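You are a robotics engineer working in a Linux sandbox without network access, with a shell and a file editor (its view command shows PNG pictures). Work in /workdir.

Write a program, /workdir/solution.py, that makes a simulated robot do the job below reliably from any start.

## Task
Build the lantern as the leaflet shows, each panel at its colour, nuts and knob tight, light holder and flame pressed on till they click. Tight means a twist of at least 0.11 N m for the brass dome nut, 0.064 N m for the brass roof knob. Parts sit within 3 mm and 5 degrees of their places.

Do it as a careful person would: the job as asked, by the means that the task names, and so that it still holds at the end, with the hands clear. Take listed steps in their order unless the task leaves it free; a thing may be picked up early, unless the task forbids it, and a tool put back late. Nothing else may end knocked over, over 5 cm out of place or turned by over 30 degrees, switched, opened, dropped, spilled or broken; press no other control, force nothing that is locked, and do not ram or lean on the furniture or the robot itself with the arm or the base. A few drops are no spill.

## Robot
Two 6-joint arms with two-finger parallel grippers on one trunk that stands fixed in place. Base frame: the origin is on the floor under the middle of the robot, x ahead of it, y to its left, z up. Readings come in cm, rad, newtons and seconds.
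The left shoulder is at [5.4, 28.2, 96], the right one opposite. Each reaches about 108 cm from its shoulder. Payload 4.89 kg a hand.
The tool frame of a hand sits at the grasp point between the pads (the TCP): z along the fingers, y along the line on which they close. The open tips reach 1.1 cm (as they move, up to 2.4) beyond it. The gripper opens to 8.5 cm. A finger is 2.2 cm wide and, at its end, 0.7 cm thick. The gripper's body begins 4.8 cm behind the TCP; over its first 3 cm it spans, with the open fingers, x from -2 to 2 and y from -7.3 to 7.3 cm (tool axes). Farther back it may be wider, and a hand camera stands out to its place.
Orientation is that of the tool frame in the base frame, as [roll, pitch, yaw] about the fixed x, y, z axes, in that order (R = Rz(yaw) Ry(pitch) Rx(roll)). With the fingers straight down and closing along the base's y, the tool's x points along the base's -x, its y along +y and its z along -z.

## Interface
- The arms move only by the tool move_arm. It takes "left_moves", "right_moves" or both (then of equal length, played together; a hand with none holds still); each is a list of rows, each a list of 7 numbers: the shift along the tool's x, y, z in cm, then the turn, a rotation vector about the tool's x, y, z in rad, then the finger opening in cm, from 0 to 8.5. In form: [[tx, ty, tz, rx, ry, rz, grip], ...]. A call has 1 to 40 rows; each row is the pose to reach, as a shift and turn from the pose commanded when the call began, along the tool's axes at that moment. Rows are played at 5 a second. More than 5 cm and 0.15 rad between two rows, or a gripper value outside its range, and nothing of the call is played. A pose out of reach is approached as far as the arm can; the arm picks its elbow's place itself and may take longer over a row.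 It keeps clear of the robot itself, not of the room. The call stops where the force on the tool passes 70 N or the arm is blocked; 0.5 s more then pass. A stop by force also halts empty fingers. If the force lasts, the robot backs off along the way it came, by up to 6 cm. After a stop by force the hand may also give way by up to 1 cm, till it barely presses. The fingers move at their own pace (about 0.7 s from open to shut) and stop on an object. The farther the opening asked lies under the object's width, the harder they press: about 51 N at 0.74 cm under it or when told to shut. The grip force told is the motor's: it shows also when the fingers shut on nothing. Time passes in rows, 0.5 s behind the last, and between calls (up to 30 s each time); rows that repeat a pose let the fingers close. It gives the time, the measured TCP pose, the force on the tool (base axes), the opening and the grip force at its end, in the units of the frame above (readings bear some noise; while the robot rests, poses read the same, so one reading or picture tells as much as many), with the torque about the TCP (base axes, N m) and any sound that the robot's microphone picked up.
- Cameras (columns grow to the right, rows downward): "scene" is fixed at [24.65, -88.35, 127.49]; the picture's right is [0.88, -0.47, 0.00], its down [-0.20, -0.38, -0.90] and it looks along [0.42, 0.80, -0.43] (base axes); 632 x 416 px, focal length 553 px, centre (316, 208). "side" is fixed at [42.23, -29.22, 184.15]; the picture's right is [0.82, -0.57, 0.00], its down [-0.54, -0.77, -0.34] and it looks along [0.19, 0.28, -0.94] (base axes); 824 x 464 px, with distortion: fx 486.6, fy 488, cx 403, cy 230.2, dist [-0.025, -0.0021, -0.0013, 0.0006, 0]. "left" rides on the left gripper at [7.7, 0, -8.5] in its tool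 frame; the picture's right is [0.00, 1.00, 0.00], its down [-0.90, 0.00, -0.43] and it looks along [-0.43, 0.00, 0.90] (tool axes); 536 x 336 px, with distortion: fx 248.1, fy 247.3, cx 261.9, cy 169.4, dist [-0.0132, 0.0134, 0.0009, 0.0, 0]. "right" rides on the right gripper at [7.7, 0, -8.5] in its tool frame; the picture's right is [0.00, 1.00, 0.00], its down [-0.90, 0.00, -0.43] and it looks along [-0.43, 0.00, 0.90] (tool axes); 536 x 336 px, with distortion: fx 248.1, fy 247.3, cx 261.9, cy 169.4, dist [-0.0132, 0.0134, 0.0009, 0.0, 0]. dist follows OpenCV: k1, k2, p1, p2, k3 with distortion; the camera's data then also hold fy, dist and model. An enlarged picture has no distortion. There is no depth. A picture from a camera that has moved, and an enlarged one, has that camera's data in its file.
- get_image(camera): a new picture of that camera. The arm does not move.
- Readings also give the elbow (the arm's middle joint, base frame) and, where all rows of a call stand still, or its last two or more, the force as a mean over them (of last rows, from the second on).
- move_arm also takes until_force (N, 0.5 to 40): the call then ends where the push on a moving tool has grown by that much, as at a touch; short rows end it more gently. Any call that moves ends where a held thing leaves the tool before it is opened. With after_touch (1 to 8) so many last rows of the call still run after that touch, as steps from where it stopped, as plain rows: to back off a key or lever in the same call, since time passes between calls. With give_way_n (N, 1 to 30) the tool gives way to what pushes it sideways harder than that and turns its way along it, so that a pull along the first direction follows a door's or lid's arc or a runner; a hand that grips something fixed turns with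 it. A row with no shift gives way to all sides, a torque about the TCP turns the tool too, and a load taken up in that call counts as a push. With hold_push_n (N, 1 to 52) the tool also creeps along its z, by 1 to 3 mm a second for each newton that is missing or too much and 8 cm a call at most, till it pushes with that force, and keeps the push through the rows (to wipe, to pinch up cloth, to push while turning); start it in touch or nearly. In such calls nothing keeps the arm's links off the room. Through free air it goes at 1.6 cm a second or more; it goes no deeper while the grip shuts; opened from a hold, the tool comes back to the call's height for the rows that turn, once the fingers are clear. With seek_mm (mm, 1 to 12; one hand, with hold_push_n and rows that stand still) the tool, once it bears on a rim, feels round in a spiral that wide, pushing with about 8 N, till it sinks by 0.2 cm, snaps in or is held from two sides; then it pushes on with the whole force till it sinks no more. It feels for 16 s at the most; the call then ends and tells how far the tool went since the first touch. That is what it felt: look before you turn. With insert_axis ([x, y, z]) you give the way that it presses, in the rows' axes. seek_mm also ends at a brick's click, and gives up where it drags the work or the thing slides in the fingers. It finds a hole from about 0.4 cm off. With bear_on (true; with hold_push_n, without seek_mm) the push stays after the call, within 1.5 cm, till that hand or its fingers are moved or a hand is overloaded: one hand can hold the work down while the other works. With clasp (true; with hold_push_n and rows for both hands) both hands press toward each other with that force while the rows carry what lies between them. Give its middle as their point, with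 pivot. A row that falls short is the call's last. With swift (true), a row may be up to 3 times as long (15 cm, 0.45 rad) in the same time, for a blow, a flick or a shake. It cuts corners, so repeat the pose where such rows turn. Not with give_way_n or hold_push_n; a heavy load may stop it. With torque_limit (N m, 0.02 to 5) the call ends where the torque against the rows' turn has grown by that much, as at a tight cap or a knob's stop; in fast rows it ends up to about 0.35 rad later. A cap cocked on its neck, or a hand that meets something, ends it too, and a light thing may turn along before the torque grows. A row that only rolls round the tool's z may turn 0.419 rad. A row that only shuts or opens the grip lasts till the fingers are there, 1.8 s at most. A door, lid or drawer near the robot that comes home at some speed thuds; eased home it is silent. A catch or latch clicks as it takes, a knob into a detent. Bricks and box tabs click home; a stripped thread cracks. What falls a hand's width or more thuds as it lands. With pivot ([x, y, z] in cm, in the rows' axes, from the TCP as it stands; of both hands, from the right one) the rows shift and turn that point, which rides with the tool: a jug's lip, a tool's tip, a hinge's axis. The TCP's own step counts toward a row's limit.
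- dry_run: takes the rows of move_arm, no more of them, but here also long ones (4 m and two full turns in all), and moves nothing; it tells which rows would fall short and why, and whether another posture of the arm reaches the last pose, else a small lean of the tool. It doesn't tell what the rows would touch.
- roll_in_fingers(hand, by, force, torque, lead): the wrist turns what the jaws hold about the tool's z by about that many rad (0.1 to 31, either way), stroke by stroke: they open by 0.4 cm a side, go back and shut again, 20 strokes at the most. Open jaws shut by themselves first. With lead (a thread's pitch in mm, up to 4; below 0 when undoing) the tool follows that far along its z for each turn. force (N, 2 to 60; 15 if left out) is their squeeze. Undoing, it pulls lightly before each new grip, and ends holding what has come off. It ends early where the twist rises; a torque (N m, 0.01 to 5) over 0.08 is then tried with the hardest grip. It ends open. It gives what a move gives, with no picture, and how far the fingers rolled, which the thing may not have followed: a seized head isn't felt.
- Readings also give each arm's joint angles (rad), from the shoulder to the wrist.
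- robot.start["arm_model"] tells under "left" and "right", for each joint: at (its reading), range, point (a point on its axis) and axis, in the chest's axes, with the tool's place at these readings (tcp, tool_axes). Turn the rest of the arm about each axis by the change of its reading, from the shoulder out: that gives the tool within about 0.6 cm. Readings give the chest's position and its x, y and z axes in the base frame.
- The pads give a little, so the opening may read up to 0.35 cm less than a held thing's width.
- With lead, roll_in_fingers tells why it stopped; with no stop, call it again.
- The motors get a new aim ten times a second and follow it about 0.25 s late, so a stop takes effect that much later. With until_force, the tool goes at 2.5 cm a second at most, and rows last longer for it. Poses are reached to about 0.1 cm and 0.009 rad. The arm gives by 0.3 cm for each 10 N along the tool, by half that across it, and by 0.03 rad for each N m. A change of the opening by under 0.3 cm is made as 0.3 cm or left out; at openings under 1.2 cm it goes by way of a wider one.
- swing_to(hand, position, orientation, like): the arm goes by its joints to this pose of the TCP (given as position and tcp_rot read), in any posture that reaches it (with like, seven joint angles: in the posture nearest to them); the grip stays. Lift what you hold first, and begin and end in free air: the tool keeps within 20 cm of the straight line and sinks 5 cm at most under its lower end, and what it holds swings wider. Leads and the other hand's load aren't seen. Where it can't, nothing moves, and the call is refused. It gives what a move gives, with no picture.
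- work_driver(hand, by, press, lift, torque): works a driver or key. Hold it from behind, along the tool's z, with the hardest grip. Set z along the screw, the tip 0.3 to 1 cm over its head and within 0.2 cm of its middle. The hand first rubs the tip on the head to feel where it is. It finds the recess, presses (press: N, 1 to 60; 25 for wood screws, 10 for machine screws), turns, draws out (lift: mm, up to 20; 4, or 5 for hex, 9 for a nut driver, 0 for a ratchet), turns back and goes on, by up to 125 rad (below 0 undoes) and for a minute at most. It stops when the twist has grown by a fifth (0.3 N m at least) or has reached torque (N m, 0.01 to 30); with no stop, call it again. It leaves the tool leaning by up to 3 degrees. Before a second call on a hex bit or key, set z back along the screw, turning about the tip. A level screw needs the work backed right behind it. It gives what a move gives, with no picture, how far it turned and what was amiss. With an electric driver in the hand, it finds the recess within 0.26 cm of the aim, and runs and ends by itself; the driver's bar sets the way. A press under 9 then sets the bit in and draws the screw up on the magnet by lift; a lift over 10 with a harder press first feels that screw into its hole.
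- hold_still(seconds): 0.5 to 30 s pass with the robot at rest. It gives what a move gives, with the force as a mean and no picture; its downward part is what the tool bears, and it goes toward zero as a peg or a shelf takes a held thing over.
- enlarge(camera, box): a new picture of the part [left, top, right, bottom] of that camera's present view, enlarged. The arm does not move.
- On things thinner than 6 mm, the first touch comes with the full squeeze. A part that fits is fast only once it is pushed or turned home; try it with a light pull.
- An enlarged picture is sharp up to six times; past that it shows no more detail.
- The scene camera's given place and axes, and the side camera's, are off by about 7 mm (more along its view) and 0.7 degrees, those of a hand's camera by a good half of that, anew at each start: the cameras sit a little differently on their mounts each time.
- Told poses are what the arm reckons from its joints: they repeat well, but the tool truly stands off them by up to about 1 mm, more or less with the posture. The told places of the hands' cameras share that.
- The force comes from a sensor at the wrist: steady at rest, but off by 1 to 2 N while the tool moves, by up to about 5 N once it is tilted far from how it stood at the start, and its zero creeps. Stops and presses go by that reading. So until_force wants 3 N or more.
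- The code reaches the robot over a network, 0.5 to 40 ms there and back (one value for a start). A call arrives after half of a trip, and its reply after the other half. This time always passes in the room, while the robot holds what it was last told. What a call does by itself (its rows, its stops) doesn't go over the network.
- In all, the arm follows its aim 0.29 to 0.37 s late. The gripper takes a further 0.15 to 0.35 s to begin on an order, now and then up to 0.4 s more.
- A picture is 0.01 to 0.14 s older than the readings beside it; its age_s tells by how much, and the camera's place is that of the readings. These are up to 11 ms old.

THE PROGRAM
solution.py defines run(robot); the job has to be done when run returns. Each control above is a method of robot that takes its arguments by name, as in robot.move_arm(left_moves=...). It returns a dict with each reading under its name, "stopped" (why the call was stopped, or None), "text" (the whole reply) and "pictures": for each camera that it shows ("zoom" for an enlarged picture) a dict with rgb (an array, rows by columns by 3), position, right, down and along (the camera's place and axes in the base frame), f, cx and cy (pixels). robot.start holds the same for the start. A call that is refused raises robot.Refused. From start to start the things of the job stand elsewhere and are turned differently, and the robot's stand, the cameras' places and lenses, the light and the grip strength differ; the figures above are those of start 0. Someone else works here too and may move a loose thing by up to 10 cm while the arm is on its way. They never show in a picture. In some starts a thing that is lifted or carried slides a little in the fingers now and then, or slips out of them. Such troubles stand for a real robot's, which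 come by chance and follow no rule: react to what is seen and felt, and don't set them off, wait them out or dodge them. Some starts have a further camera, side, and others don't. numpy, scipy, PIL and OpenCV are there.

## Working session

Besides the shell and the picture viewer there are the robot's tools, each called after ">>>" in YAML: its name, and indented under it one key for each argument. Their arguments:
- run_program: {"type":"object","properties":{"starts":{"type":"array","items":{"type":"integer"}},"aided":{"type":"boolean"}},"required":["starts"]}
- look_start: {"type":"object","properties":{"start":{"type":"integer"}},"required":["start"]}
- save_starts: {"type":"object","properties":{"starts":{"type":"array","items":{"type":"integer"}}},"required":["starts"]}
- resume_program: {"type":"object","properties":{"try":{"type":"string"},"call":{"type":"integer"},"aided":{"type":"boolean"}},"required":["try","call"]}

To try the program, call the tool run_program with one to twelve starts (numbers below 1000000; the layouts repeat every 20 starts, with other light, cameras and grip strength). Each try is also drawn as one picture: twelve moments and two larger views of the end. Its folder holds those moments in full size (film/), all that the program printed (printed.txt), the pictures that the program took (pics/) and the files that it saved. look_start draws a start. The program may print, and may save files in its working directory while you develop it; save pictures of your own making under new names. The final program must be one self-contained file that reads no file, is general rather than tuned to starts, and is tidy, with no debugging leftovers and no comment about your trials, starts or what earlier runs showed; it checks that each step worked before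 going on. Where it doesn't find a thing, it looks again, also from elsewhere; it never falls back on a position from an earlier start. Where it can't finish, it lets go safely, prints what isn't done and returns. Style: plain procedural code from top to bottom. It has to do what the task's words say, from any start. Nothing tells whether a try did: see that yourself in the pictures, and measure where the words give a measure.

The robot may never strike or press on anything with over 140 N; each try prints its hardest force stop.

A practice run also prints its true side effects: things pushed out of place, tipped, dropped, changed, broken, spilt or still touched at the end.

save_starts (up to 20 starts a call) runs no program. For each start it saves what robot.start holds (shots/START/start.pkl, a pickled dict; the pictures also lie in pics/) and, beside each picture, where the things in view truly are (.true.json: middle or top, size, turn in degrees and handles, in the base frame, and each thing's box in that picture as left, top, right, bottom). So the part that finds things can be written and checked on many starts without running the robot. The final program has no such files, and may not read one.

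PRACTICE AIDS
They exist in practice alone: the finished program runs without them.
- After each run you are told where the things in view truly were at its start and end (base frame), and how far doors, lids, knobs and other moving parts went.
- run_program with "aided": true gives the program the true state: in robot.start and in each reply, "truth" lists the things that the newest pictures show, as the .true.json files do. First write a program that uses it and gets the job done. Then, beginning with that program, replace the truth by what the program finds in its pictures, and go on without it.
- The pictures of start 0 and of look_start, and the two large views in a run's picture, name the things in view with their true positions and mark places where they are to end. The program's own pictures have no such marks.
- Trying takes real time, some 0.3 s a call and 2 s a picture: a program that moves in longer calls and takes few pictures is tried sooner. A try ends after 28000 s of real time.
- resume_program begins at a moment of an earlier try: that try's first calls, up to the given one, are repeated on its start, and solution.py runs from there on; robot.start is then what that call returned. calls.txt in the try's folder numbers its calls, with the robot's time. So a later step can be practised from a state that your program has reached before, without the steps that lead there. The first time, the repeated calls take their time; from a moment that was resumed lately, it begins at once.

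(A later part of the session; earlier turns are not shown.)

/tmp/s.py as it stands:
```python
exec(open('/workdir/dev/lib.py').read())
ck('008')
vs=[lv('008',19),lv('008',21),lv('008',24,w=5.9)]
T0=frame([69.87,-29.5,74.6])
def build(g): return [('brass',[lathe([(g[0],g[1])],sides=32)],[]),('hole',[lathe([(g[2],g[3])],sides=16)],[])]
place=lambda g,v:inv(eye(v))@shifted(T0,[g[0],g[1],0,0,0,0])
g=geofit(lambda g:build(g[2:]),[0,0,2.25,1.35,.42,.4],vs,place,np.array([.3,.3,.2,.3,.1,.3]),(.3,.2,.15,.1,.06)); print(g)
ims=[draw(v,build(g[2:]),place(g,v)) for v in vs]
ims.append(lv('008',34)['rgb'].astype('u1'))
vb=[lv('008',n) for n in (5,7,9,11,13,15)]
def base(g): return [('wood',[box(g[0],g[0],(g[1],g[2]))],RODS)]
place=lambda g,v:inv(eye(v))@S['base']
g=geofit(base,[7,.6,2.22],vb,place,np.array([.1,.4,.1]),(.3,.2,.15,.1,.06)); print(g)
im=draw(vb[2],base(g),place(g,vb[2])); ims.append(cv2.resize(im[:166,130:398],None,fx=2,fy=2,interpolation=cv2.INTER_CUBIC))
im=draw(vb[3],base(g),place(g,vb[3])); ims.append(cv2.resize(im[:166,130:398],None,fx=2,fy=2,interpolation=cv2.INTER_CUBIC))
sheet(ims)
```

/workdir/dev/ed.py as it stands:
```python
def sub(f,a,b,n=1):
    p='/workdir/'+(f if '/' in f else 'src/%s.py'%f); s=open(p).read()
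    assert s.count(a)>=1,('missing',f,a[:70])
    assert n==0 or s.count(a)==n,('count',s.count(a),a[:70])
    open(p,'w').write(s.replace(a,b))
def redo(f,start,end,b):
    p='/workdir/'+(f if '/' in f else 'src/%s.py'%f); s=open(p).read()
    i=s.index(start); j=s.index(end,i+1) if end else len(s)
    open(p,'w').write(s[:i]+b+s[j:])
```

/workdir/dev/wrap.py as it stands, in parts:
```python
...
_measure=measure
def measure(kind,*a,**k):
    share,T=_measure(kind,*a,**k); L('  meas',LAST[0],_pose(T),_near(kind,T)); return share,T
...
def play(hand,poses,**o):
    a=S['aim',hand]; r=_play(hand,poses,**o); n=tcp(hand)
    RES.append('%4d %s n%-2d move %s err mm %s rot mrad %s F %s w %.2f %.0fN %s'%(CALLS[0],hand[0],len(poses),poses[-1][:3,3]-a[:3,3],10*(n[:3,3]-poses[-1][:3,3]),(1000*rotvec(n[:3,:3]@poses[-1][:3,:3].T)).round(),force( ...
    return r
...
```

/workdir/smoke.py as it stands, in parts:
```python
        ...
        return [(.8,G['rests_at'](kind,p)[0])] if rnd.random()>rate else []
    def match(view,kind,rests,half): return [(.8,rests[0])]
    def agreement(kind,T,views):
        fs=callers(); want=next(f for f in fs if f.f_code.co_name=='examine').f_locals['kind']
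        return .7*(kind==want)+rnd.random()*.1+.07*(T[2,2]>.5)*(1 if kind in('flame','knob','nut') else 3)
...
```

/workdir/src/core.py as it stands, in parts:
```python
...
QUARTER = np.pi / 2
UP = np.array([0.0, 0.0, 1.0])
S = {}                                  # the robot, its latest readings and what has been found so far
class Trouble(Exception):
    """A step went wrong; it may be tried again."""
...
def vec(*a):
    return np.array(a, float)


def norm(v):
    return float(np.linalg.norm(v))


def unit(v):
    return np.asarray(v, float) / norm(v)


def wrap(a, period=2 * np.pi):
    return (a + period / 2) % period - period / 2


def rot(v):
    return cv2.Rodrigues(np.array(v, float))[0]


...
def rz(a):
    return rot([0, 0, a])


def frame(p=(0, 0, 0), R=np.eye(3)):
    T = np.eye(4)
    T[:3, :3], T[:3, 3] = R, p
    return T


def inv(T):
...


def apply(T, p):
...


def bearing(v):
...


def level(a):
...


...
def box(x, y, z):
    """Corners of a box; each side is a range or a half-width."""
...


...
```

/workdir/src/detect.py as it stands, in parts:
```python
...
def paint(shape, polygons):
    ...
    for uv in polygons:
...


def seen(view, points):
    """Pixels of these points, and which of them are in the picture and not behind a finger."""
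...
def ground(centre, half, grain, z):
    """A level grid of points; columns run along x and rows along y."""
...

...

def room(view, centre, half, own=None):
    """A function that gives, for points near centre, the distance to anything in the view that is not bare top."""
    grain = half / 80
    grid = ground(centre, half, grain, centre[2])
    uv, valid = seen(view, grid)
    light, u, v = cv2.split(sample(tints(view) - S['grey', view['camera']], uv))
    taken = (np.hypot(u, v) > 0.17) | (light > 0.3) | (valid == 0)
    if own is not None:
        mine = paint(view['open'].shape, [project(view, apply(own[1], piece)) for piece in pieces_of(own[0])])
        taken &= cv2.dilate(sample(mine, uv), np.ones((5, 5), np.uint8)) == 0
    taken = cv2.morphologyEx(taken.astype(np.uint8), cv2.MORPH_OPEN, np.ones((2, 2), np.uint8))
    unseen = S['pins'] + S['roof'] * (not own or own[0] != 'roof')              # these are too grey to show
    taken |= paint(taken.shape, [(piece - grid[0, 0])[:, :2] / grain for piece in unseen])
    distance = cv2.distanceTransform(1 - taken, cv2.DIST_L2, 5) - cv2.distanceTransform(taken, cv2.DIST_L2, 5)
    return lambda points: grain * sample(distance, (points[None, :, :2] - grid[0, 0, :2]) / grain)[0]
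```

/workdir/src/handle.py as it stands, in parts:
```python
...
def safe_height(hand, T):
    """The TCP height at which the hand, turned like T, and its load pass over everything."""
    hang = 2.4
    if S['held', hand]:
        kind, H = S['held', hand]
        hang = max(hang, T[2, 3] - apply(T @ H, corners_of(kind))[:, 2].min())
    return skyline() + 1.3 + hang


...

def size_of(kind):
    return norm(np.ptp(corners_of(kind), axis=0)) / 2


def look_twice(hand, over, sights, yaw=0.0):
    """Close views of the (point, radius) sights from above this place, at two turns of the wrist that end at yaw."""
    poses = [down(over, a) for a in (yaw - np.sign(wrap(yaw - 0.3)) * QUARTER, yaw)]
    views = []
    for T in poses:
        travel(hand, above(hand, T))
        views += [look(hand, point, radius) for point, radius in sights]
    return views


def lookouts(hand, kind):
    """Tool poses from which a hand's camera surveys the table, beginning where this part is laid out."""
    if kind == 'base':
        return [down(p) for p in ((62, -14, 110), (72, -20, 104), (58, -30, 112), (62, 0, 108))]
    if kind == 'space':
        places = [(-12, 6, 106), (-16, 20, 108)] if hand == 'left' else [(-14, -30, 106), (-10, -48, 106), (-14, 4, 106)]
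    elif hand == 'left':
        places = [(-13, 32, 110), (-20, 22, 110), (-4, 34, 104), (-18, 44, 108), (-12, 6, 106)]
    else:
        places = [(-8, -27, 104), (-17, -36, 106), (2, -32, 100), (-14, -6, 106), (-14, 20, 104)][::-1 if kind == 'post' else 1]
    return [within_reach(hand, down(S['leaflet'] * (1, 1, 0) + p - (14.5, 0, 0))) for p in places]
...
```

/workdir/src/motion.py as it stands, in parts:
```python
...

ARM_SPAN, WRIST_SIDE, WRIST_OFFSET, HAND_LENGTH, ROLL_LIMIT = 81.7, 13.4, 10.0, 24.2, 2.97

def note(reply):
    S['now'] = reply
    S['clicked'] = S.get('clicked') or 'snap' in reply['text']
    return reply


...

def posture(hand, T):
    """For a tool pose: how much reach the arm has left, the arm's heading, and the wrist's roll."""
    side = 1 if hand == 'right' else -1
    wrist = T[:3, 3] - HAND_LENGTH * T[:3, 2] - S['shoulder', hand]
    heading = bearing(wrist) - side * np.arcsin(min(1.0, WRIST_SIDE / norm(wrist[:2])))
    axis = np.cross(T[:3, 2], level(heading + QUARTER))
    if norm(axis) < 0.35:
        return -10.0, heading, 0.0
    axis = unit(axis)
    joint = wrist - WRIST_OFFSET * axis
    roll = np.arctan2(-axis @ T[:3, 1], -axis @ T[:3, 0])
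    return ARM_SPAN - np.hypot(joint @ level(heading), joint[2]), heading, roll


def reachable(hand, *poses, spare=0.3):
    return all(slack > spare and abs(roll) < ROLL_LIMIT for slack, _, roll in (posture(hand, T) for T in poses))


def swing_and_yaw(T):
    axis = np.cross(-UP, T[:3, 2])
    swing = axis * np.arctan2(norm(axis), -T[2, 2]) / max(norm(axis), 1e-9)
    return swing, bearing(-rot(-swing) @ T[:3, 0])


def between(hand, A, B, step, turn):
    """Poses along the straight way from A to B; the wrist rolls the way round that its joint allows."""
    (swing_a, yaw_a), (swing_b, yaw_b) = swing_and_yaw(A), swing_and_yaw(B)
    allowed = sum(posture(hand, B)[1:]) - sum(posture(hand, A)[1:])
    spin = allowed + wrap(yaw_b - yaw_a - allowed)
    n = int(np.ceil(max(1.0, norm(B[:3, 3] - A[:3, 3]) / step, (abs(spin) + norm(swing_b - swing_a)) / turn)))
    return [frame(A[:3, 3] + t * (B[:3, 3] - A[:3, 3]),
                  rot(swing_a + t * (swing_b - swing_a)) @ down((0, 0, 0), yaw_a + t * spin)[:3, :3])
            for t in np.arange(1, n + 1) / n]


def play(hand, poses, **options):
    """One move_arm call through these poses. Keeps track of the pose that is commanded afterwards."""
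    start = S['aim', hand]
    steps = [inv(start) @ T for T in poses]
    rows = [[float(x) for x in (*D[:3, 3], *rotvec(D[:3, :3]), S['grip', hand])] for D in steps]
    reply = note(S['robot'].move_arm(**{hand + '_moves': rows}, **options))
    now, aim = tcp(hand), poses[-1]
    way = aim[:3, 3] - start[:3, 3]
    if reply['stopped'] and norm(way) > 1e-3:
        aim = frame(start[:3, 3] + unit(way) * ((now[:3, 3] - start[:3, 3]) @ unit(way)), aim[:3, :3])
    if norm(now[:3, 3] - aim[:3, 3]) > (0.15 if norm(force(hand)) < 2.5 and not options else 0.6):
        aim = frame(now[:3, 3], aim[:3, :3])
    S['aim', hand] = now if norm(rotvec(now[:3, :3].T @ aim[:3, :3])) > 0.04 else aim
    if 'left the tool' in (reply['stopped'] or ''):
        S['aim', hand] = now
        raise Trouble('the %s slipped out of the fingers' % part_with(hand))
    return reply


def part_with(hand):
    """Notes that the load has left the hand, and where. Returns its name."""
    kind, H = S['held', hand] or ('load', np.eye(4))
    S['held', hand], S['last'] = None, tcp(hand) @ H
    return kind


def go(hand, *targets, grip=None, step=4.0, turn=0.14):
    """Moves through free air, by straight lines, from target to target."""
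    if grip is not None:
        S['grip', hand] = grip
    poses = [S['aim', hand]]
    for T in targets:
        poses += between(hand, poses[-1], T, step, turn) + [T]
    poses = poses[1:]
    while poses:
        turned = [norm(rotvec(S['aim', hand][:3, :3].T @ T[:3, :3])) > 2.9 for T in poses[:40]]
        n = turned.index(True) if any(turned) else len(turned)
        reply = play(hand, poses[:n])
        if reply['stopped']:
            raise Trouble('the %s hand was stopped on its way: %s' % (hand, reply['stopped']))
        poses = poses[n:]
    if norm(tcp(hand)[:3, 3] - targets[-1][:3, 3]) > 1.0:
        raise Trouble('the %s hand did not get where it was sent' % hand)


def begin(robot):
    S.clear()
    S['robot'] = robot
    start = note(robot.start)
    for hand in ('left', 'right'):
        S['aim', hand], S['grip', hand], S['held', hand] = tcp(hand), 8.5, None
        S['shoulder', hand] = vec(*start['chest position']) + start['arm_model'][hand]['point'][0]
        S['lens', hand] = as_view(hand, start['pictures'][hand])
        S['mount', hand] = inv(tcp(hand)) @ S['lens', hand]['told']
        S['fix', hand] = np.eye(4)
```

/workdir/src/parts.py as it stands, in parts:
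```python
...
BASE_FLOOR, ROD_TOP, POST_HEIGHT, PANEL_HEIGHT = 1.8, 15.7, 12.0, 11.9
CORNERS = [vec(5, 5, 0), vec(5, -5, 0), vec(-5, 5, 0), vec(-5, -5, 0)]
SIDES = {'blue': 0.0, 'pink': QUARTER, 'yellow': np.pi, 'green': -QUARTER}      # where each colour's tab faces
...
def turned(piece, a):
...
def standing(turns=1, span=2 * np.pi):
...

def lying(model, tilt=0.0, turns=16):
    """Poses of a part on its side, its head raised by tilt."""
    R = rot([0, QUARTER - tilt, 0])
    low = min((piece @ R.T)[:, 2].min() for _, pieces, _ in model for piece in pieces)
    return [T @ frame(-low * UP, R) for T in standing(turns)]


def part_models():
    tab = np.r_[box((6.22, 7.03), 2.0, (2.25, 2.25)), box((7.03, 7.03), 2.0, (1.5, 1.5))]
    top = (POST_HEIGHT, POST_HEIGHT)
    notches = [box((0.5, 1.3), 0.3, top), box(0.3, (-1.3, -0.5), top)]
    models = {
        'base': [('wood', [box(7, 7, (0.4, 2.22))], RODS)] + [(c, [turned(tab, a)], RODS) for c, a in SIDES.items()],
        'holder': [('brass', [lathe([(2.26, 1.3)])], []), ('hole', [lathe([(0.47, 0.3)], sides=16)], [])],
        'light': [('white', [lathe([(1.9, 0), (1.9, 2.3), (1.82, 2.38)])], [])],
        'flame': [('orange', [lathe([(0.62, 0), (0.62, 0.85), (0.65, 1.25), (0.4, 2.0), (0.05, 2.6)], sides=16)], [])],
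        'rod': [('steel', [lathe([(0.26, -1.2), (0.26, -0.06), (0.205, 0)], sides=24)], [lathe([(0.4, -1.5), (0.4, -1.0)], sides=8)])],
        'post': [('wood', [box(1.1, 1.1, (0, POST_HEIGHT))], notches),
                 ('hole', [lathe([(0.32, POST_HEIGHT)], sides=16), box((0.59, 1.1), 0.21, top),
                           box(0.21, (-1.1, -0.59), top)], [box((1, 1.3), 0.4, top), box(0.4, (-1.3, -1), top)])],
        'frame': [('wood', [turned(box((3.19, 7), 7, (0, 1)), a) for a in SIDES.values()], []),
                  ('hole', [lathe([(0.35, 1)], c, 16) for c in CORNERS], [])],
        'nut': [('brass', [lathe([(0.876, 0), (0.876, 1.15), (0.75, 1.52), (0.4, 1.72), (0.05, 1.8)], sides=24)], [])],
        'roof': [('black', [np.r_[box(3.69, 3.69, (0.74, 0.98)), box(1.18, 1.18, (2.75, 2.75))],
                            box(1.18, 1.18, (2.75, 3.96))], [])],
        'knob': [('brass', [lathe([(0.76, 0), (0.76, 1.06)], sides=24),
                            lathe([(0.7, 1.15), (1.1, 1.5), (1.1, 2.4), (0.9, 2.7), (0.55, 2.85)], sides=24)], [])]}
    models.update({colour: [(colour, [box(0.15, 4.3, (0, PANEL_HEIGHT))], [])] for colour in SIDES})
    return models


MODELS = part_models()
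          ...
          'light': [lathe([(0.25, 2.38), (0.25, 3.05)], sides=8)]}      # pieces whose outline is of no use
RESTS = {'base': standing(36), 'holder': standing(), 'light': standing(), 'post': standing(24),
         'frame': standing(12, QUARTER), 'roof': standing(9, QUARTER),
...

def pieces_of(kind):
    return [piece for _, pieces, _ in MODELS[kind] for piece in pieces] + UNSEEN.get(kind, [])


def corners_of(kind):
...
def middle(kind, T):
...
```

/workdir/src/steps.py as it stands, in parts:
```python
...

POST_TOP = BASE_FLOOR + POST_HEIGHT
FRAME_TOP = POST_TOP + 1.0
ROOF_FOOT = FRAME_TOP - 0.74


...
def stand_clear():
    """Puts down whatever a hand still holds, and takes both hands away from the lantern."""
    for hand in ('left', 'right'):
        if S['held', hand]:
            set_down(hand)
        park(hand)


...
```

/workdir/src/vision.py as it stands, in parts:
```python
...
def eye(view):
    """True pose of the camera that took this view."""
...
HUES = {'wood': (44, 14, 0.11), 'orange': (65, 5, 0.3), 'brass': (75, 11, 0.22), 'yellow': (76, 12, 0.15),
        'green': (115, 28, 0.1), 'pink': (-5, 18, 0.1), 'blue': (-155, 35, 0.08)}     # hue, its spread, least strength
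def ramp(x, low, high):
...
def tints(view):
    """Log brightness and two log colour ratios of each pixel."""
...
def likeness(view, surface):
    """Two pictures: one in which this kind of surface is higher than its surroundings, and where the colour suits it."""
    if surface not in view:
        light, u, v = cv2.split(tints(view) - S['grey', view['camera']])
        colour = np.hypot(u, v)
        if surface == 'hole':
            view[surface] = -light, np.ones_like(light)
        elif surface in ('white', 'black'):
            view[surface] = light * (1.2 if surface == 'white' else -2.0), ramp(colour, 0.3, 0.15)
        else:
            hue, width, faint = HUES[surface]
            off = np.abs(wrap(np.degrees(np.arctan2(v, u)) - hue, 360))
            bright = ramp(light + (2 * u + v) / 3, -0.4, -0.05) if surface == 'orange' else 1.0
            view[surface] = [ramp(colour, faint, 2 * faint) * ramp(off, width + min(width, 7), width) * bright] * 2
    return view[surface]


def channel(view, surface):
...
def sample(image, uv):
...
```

```bash
cd /workdir && mkdir -p old && cp -r src old/src015 && cat > /tmp/e.py <<'E'
exec(open('/workdir/dev/ed.py').read())
# ---- motion
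redo('motion','def posture','def swing_and_yaw','''def posture(hand, T):
    """For a tool pose: the reach that the arm has left, its heading, the wrist's roll, and where its lowest joints are."""
    side = 1 if hand == 'right' else -1
    wrist = T[:3, 3] - HAND_LENGTH * T[:3, 2] - S['shoulder', hand]
    heading = bearing(wrist) - side * np.arcsin(min(1.0, WRIST_SIDE / norm(wrist[:2])))
    across = level(heading + QUARTER)
    axis = np.cross(T[:3, 2], across)
    joint = wrist - WRIST_OFFSET * unit(axis)
    slack = ARM_SPAN - np.hypot(joint @ level(heading), joint[2]) if norm(axis) > 0.35 else -10.0
    roll = np.arctan2(-axis @ T[:3, 1], -axis @ T[:3, 0])
    return slack, heading, roll, S['shoulder', hand] + [joint, joint - side * WRIST_SIDE * across]


def reachable(hand, *poses, spare=0.3):
    return all(slack > spare and abs(roll) < ROLL_LIMIT for slack, _, roll, _ in (posture(hand, T) for T in poses))


''')
sub('motion',"sum(posture(hand, B)[1:]) - sum(posture(hand, A)[1:])","sum(posture(hand, B)[1:3]) - sum(posture(hand, A)[1:3])")
sub('motion',"ARM_SPAN, WRIST_SIDE","OTHER = {'left': 'right', 'right': 'left'}\nARM_SPAN, WRIST_SIDE")
redo('motion',"    if 'left the tool' in","def part_with",'''    if 'left the tool' in (reply['stopped'] or ''):
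        S['aim', hand] = now
        loser = OTHER[hand] if OTHER[hand] + ' hand' in reply['stopped'] else hand
        if S['held', loser]:
            raise Trouble('the %s slipped out of the fingers' % part_with(loser))
        return play(hand, poses[int(np.argmin([norm((T - now)[:3, 3]) for T in poses])):], **options)     # it was only touched
    return reply


''')
sub('motion',"""    kind, H = S['held', hand] or ('load', np.eye(4))
""","""    kind, H = S['held', hand]
""")
sub('motion',"def go(hand, *targets, grip=None, step=4.0, turn=0.14):","def go(hand, *targets, grip=None, step=4.0):")
sub('motion',"poses += between(hand, poses[-1], T, step, turn) + [T]","poses += between(hand, poses[-1], T, min(step, 2.5) if S['held', hand] else step, 0.14) + [T]")
sub('motion',"    S['robot'] = robot\n","    S.update(robot=robot, built=[], done=[], things={}, last=None, failed=[], clicked=False)\n")
sub('motion',"S['clicked'] = S.get('clicked') or","S['clicked'] = S['clicked'] or")
sub('motion',"for hand in ('left', 'right'):","for hand in OTHER:")
# ---- vision
redo('vision',"        if surface == 'hole':","    return view[surface]",'''        if surface in ('white', 'black'):
            view[surface] = light * (1.2 if surface == 'white' else -2.0), ramp(colour, 0.3, 0.15)
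        else:
            hue, width, faint = HUES[surface]
            off = np.abs(wrap(np.degrees(np.arctan2(v, u)) - hue, 360))
            bright = ramp(light + (2 * u + v) / 3, -0.4, -0.05) if surface == 'orange' else 1.0
            suits = ramp(colour, faint, 2 * faint) * ramp(off, width + min(width, 7), width) * bright
            strip = ramp(light, -0.85, -1.15) * ramp(colour, 0.3, 0.15) * (surface in SIDES)
            view[surface] = np.maximum(suits, strip), suits
''')
# ---- parts
redo('parts','def lying','def part_models','')
sub('parts',"""        'frame': [('wood', [turned(box((3.19, 7), 7, (0, 1)), a) for a in SIDES.values()], []),""","""        'top': [('wood', [box(7, 7, (0, 1))], [])],
        'frame': [('wood', [turned(box((3.19, 7), (-7, 3.19), (0, 1)), a) for a in SIDES.values()], []),""")
sub('parts',"CORNERS = [","POST_TOP = BASE_FLOOR + POST_HEIGHT\nFRAME_TOP = POST_TOP + 1.0\nROOF_FOOT = FRAME_TOP - 0.74\nCORNERS = [")
redo('parts',"RESTS = {","def pieces_of","\n\n")
open('/workdir/src/parts.py','a').write('''

def size_of(kind):
    return norm(np.ptp(corners_of(kind), axis=0)) / 2


def lying(kind, tilts=(0.0,), turns=16, span=2 * np.pi, spin=0.0):
    """Poses of a part on its side, its head raised by each of the tilts."""
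    tipped = [rot([0, QUARTER - tilt, 0]) @ rot([spin, 0, 0]) for tilt in tilts]
    return [T @ frame(-(corners_of(kind) @ R.T)[:, 2].min() * UP, R) for R in tipped for T in standing(turns, span)]


# How parts are laid out, how else they may lie after a fall, and how they may lean on something.
STANDING = {'base': standing(36), 'top': standing(12, QUARTER), 'frame': standing(12, QUARTER), 'post': standing(6, QUARTER),
            'roof': standing(9, QUARTER), **{kind: standing() for kind in ('holder', 'light', 'flame', 'nut', 'knob')},
            **{colour: [frame(R=rz(QUARTER)) @ T for T in standing(24, np.pi)] for colour in SIDES}}
LYING = {'flame': lying('flame', [-0.1]), 'nut': lying('nut', turns=12), 'knob': lying('knob', [0.19])}
FALLEN = {'light': lying('light', (0, -1.22), 12), 'post': lying('post', [0], 20, np.pi), 'roof': lying('roof', [-0.75], 24),
          **{colour: lying(colour, [0], 20, np.pi) for colour in SIDES}}
PROPPED = {'post': lying('post', (0.25, 0.5, 0.8, 1.1, 1.35), 32),
           **{colour: [T for spin in (0, QUARTER) for T in lying(colour, (0.3, 0.6, 0.9, 1.25), 30, spin=spin)] for colour in SIDES}}
GRAIN = {'base': 0.35, 'top': 0.3, 'frame': 0.25, 'roof': 0.3, 'holder': 0.2, 'light': 0.2, 'post': 0.2, 'nut': 0.12,
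         'knob': 0.12, 'flame': 0.12, **dict.fromkeys(SIDES, 0.3)}      # the detail at which each part is searched for
''')
# ---- detect
redo('detect','def match','def measure','''def silhouette_scores(view, kind, poses, half):
    """How well the part's silhouette in each of these poses suits the view, for shifts of up to half."""
    grain, lens, centre = GRAIN[kind], eye(view)[:3, 3], middle(kind, poses[0])
    z, n = centre[2], int(half / grain)
    nothing = np.zeros((len(poses), 2 * n + 1, 2 * n + 1), np.float32)

    def flat(piece, T):
        ray = apply(T, piece) - lens
        return (lens[:2] + ray[:, :2] * (z - lens[2]) / np.minimum(ray[:, 2:], -1.0) - centre[:2]) / grain

    extent = np.concatenate([flat(corners_of(kind), T) for T in poses])
    if np.abs(extent).max() > 150:
        return nothing
    low = np.floor(extent.min(0)) - 6
    width, height = (np.ceil(extent.max(0)) + 7 - low).astype(int)
    x, y = np.meshgrid(centre[0] + grain * (low[0] + np.arange(-n, width + n)), centre[1] + grain * (low[1] + np.arange(-n, height + n)))
    uv, valid = seen(view, np.dstack([x, y, np.full_like(x, z)]))
    valid = valid.astype(np.float32)
    layers = []
    for surface, pieces, _ in MODELS[kind]:
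        if surface != 'hole':
            value, suits = (sample(image, uv) for image in likeness(view, surface))
            layers.append((pieces, [valid, valid * value, valid * value ** 2, valid * suits]))
    if layers[0][1][3].sum() * grain ** 2 < 0.15 * size_of(kind) ** 2:
        return nothing

    def means(planes, mask):
        count, *sums = (cv2.matchTemplate(plane, mask.astype(np.float32), cv2.TM_CCORR) for plane in planes)
        return count / max(mask.sum(), 1), *(total / np.maximum(count, 1) for total in sums)

    def score(T, pieces, planes):
        body = paint((height, width), [flat(piece, T) - low for piece in pieces])
        ring = cv2.dilate(body, cv2.getStructuringElement(cv2.MORPH_ELLIPSE, (9, 9))) - body
        (in_view, a, a2, suits), (ring_in_view, b, b2) = means(planes, body), means(planes[:3], ring)
        scatter = np.sqrt(np.maximum(2 * (a2 + b2) - (a + b) ** 2, 0) + 0.3 ** 2)
        return (a - b) / scatter * ramp(suits, 0.1, 0.7) * ramp(np.minimum(in_view, ring_in_view), 0.3, 0.85)

    return np.array([np.mean([score(T, *layer) for layer in layers], 0) for T in poses], np.float32)


def match(views, kind, rests, p, half):
    """Tries the part in each of these rests, with its middle within half of over p. Returns the best (score, pose) pairs."""
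    poses = [frame(p - middle(kind, T) * (1, 1, 0)) @ T for T in rests]
    scores = np.mean([silhouette_scores(view, kind, poses, half) for view in views], 0)
    best, which, n = scores.max(0), scores.argmax(0), len(scores[0]) // 2
    peaks = np.argwhere((best == cv2.dilate(best, np.ones((7, 7), np.uint8))) & (best > 0.25))
    found = [(float(best[i, j]), frame(GRAIN[kind] * vec(j - n, i - n, 0)) @ poses[which[i, j]]) for i, j in peaks]
    return sorted(found, key=lambda f: -f[0])


def detect(view, kind, rests, centre, radius):
    """Where, within radius of centre and on its level, the view seems to show this part; the likeliest first."""
    cell = 8.0 if GRAIN[kind] < 0.25 else 12.0
    cells = ground(centre, radius + cell / 2, cell, centre[2])
    found = [f for c in cells[seen(view, cells)[1] > 0] for f in match([view], kind, rests, c, cell / 2 + 0.5)]
    kept = []
    for score, T in sorted(found, key=lambda f: -f[0]):
        if all(norm(middle(kind, T) - middle(kind, other)) > 10 * GRAIN[kind] for _, other in kept):
            kept.append((score, T))
    return kept


''')
redo('detect','def agreement','def room','''def by_strip(colour, T, views):
    """A panel's pose, turned over as need be so that its black strip is at the foot of its x face."""
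    def evidence(P):
        steps = []
        for view in views:
            uv, valid = seen(view, apply(P, [[(0.15, y, z) for y in (-2, -1, 0, 1, 2)] for z in (0.6, 1.9)]))
            light, coloured = sample(tints(view), uv)[..., 0], sample(likeness(view, colour)[1], uv)[1] * valid.min(0) > 0.5
            if unit(eye(view)[:3, 3] - P[:3, 3]) @ P[:3, 0] > 0.12 and coloured.sum() > 2:
                steps.append(np.median((light[1] - light[0])[coloured]))
        return max(steps, default=0.4) + 0.02 * (P[2, 2] + P[:3, 0] @ T[:3, 0])

    centre = frame(PANEL_HEIGHT / 2 * UP)
    return max((T @ centre @ frame(R=np.diag((a, a * b, b))) @ inv(centre) for a in (1, -1) for b in (1, -1)), key=evidence)


def agreement(kind, T, views):
    """How well the part's silhouette at T is filled with its colour, and free of it around."""
    return float(np.mean([max(0.0, silhouette_scores(view, kind, [T], GRAIN[kind] * 1.1).max()) for view in views]))


''')
sub('detect','''    unseen = S['pins'] + S['roof'] * (not own or own[0] != 'roof')              # these are too grey to show
    taken |= paint(taken.shape, [(piece - grid[0, 0])[:, :2] / grain for piece in unseen])
''','''    taken |= paint(taken.shape, [(piece - grid[0, 0])[:, :2] / grain for piece in S['things'].values()])      # some are too grey to show
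''')
sub('detect',"(points[None, :, :2] - grid[0, 0, :2]) / grain)[0]","(points[None, :, :2] - grid[0, 0, :2]) / grain)[0]")
E
python3 /tmp/e.py && sed -n 1,30p src/parts.py | head -40
```

```text
# ---------------------------------------------------------------- the parts
# A model is a list of (surface, convex pieces, pieces that hide them); z runs up from the part's foot.

TABLE, TRAY = 74.0, 74.6                                    # about where things stand
BASE_FLOOR, ROD_TOP, POST_HEIGHT, PANEL_HEIGHT = 1.8, 15.7, 12.0, 11.9
POST_TOP = BASE_FLOOR + POST_HEIGHT
FRAME_TOP = POST_TOP + 1.0
ROOF_FOOT = FRAME_TOP - 0.74
CORNERS = [vec(5, 5, 0), vec(5, -5, 0), vec(-5, 5, 0), vec(-5, -5, 0)]
SIDES = {'blue': 0.0, 'pink': QUARTER, 'yellow': np.pi, 'green': -QUARTER}      # where each colour's tab faces
RODS = [lathe([(0.3, BASE_FLOOR), (0.3, ROD_TOP)], c, 8) for c in CORNERS]


def turned(piece, a):
    return piece @ rz(a).T


def standing(turns=1, span=2 * np.pi):
    return [frame(R=rz(a)) for a in np.arange(turns) * span / turns]


def part_models():
    tab = np.r_[box((6.22, 7.03), 2.0, (2.25, 2.25)), box((7.03, 7.03), 2.0, (1.5, 1.5))]
    top = (POST_HEIGHT, POST_HEIGHT)
    notches = [box((0.5, 1.3), 0.3, top), box(0.3, (-1.3, -0.5), top)]
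    models = {
        'base': [('wood', [box(7, 7, (0.4, 2.22))], RODS)] + [(c, [turned(tab, a)], RODS) for c, a in SIDES.items()],
        'holder': [('brass', [lathe([(2.26, 1.3)])], []), ('hole', [lathe([(0.47, 0.3)], sides=16)], [])],
```

```bash
cd /workdir && ls && wc -l src/*.py && cat build.sh && cat src/motion.py
```

```text
__pycache__
build.sh
dev
lg.py
mont.py
old
pics
resume.py
runs
shots
show.py
smoke.py
solution.py
src
start0
tab.py
tab.txt
   94 src/core.py
  156 src/detect.py
  448 src/handle.py
  132 src/motion.py
   87 src/parts.py
  403 src/steps.py
  196 src/vision.py
 1516 total
#!/bin/bash
# build.sh [dev main file]
cd /workdir; SRC="src/core.py src/motion.py src/vision.py src/parts.py src/detect.py src/handle.py src/steps.py"
if [ -n "$1" ]; then cat $SRC dev/wrap.py $1 > solution.py; else cat $SRC > solution.py; fi
python3 -m py_compile solution.py && (python3 -m pyflakes solution.py 2>/dev/null | head; wc -l solution.py)


# ---------------------------------------------------------------- the arms

OTHER = {'left': 'right', 'right': 'left'}
ARM_SPAN, WRIST_SIDE, WRIST_OFFSET, HAND_LENGTH, ROLL_LIMIT = 81.7, 13.4, 10.0, 24.2, 2.97


def note(reply):
    S['now'] = reply
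    S['clicked'] = S['clicked'] or 'snap' in reply['text']
    return reply


def tcp(hand):
    now = S['now']
    return frame(now[hand + '_position'], Rotation.from_euler('xyz', now[hand + '_tcp_rot']).as_matrix())


def opening(hand):
    return S['now'][hand + '_gripper_width']


def force(hand):
    return vec(*S['now'][hand + '_force'])


def tip_reach(width):
    """How far the fingertips stand beyond the TCP at this opening."""
    return float(np.interp(width, (0, 1.5, 3, 4, 5, 6, 7, 8.5), (2.36, 2.40, 2.31, 2.22, 2.08, 1.87, 1.6, 1.06)))


def finger_shapes(width):
    """Convex pieces, in tool axes, that cover both fingers."""
    tip, y = tip_reach(width), width / 2
    pad = box(1.15, (y, y + 0.9), (tip - 3.9, tip + 0.05))
    link = np.r_[box(1.8, (y, y + 3.0), (tip - 4.5, tip - 3.6)), box(1.9, (0.5, 7.0), (-8, -7))]
    return [piece * (1, side, 1) for piece in (pad, link) for side in (1, -1)]


def posture(hand, T):
    """For a tool pose: the reach that the arm has left, its heading, the wrist's roll, and where its lowest joints are."""
    side = 1 if hand == 'right' else -1
    wrist = T[:3, 3] - HAND_LENGTH * T[:3, 2] - S['shoulder', hand]
    heading = bearing(wrist) - side * np.arcsin(min(1.0, WRIST_SIDE / norm(wrist[:2])))
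    across = level(heading + QUARTER)
    axis = np.cross(T[:3, 2], across)
    joint = wrist - WRIST_OFFSET * unit(axis)
    slack = ARM_SPAN - np.hypot(joint @ level(heading), joint[2]) if norm(axis) > 0.35 else -10.0
    roll = np.arctan2(-axis @ T[:3, 1], -axis @ T[:3, 0])
    return slack, heading, roll, S['shoulder', hand] + [joint, joint - side * WRIST_SIDE * across]


def reachable(hand, *poses, spare=0.3):
    return all(slack > spare and abs(roll) < ROLL_LIMIT for slack, _, roll, _ in (posture(hand, T) for T in poses))


def swing_and_yaw(T):
    axis = np.cross(-UP, T[:3, 2])
    swing = axis * np.arctan2(norm(axis), -T[2, 2]) / max(norm(axis), 1e-9)
    return swing, bearing(-rot(-swing) @ T[:3, 0])


def between(hand, A, B, step, turn):
    """Poses along the straight way from A to B; the wrist rolls the way round that its joint allows."""
    (swing_a, yaw_a), (swing_b, yaw_b) = swing_and_yaw(A), swing_and_yaw(B)
    allowed = sum(posture(hand, B)[1:3]) - sum(posture(hand, A)[1:3])
    spin = allowed + wrap(yaw_b - yaw_a - allowed)
    n = int(np.ceil(max(1.0, norm(B[:3, 3] - A[:3, 3]) / step, (abs(spin) + norm(swing_b - swing_a)) / turn)))
    return [frame(A[:3, 3] + t * (B[:3, 3] - A[:3, 3]),
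                  rot(swing_a + t * (swing_b - swing_a)) @ down((0, 0, 0), yaw_a + t * spin)[:3, :3])
            for t in np.arange(1, n + 1) / n]


def play(hand, poses, **options):
    """One move_arm call through these poses. Keeps track of the pose that is commanded afterwards."""
    start = S['aim', hand]
    steps = [inv(start) @ T for T in poses]
    rows = [[float(x) for x in (*D[:3, 3], *rotvec(D[:3, :3]), S['grip', hand])] for D in steps]
    reply = note(S['robot'].move_arm(**{hand + '_moves': rows}, **options))
    now, aim = tcp(hand), poses[-1]
    way = aim[:3, 3] - start[:3, 3]
    if reply['stopped'] and norm(way) > 1e-3:
        aim = frame(start[:3, 3] + unit(way) * ((now[:3, 3] - start[:3, 3]) @ unit(way)), aim[:3, :3])
    if norm(now[:3, 3] - aim[:3, 3]) > (0.15 if norm(force(hand)) < 2.5 and not options else 0.6):
        aim = frame(now[:3, 3], aim[:3, :3])
    S['aim', hand] = now if norm(rotvec(now[:3, :3].T @ aim[:3, :3])) > 0.04 else aim
    if 'left the tool' in (reply['stopped'] or ''):
        S['aim', hand] = now
        loser = OTHER[hand] if OTHER[hand] + ' hand' in reply['stopped'] else hand
        if S['held', loser]:
            raise Trouble('the %s slipped out of the fingers' % part_with(loser))
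        return play(hand, poses[int(np.argmin([norm((T - now)[:3, 3]) for T in poses])):], **options)     # it was only touched
    return reply


def part_with(hand):
    """Notes that the load has left the hand, and where. Returns its name."""
    kind, H = S['held', hand]
    S['held', hand], S['last'] = None, tcp(hand) @ H
    return kind


def go(hand, *targets, grip=None, step=4.0):
    """Moves through free air, by straight lines, from target to target."""
    if grip is not None:
        S['grip', hand] = grip
    poses = [S['aim', hand]]
    for T in targets:
        poses += between(hand, poses[-1], T, min(step, 2.5) if S['held', hand] else step, 0.14) + [T]
    poses = poses[1:]
    while poses:
        turned = [norm(rotvec(S['aim', hand][:3, :3].T @ T[:3, :3])) > 2.9 for T in poses[:40]]
        n = turned.index(True) if any(turned) else len(turned)
        reply = play(hand, poses[:n])
        if reply['stopped']:
            raise Trouble('the %s hand was stopped on its way: %s' % (hand, reply['stopped']))
        poses = poses[n:]
    if norm(tcp(hand)[:3, 3] - targets[-1][:3, 3]) > 1.0:
        raise Trouble('the %s hand did not get where it was sent' % hand)


def begin(robot):
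    S.clear()
    S.update(robot=robot, built=[], done=[], things={}, last=None, failed=[], clicked=False)
    start = note(robot.start)
    for hand in OTHER:
        S['aim', hand], S['grip', hand], S['held', hand] = tcp(hand), 8.5, None
        S['shoulder', hand] = vec(*start['chest position']) + start['arm_model'][hand]['point'][0]
        S['lens', hand] = as_view(hand, start['pictures'][hand])
        S['mount', hand] = inv(tcp(hand)) @ S['lens', hand]['told']
        S['fix', hand] = np.eye(4)
```

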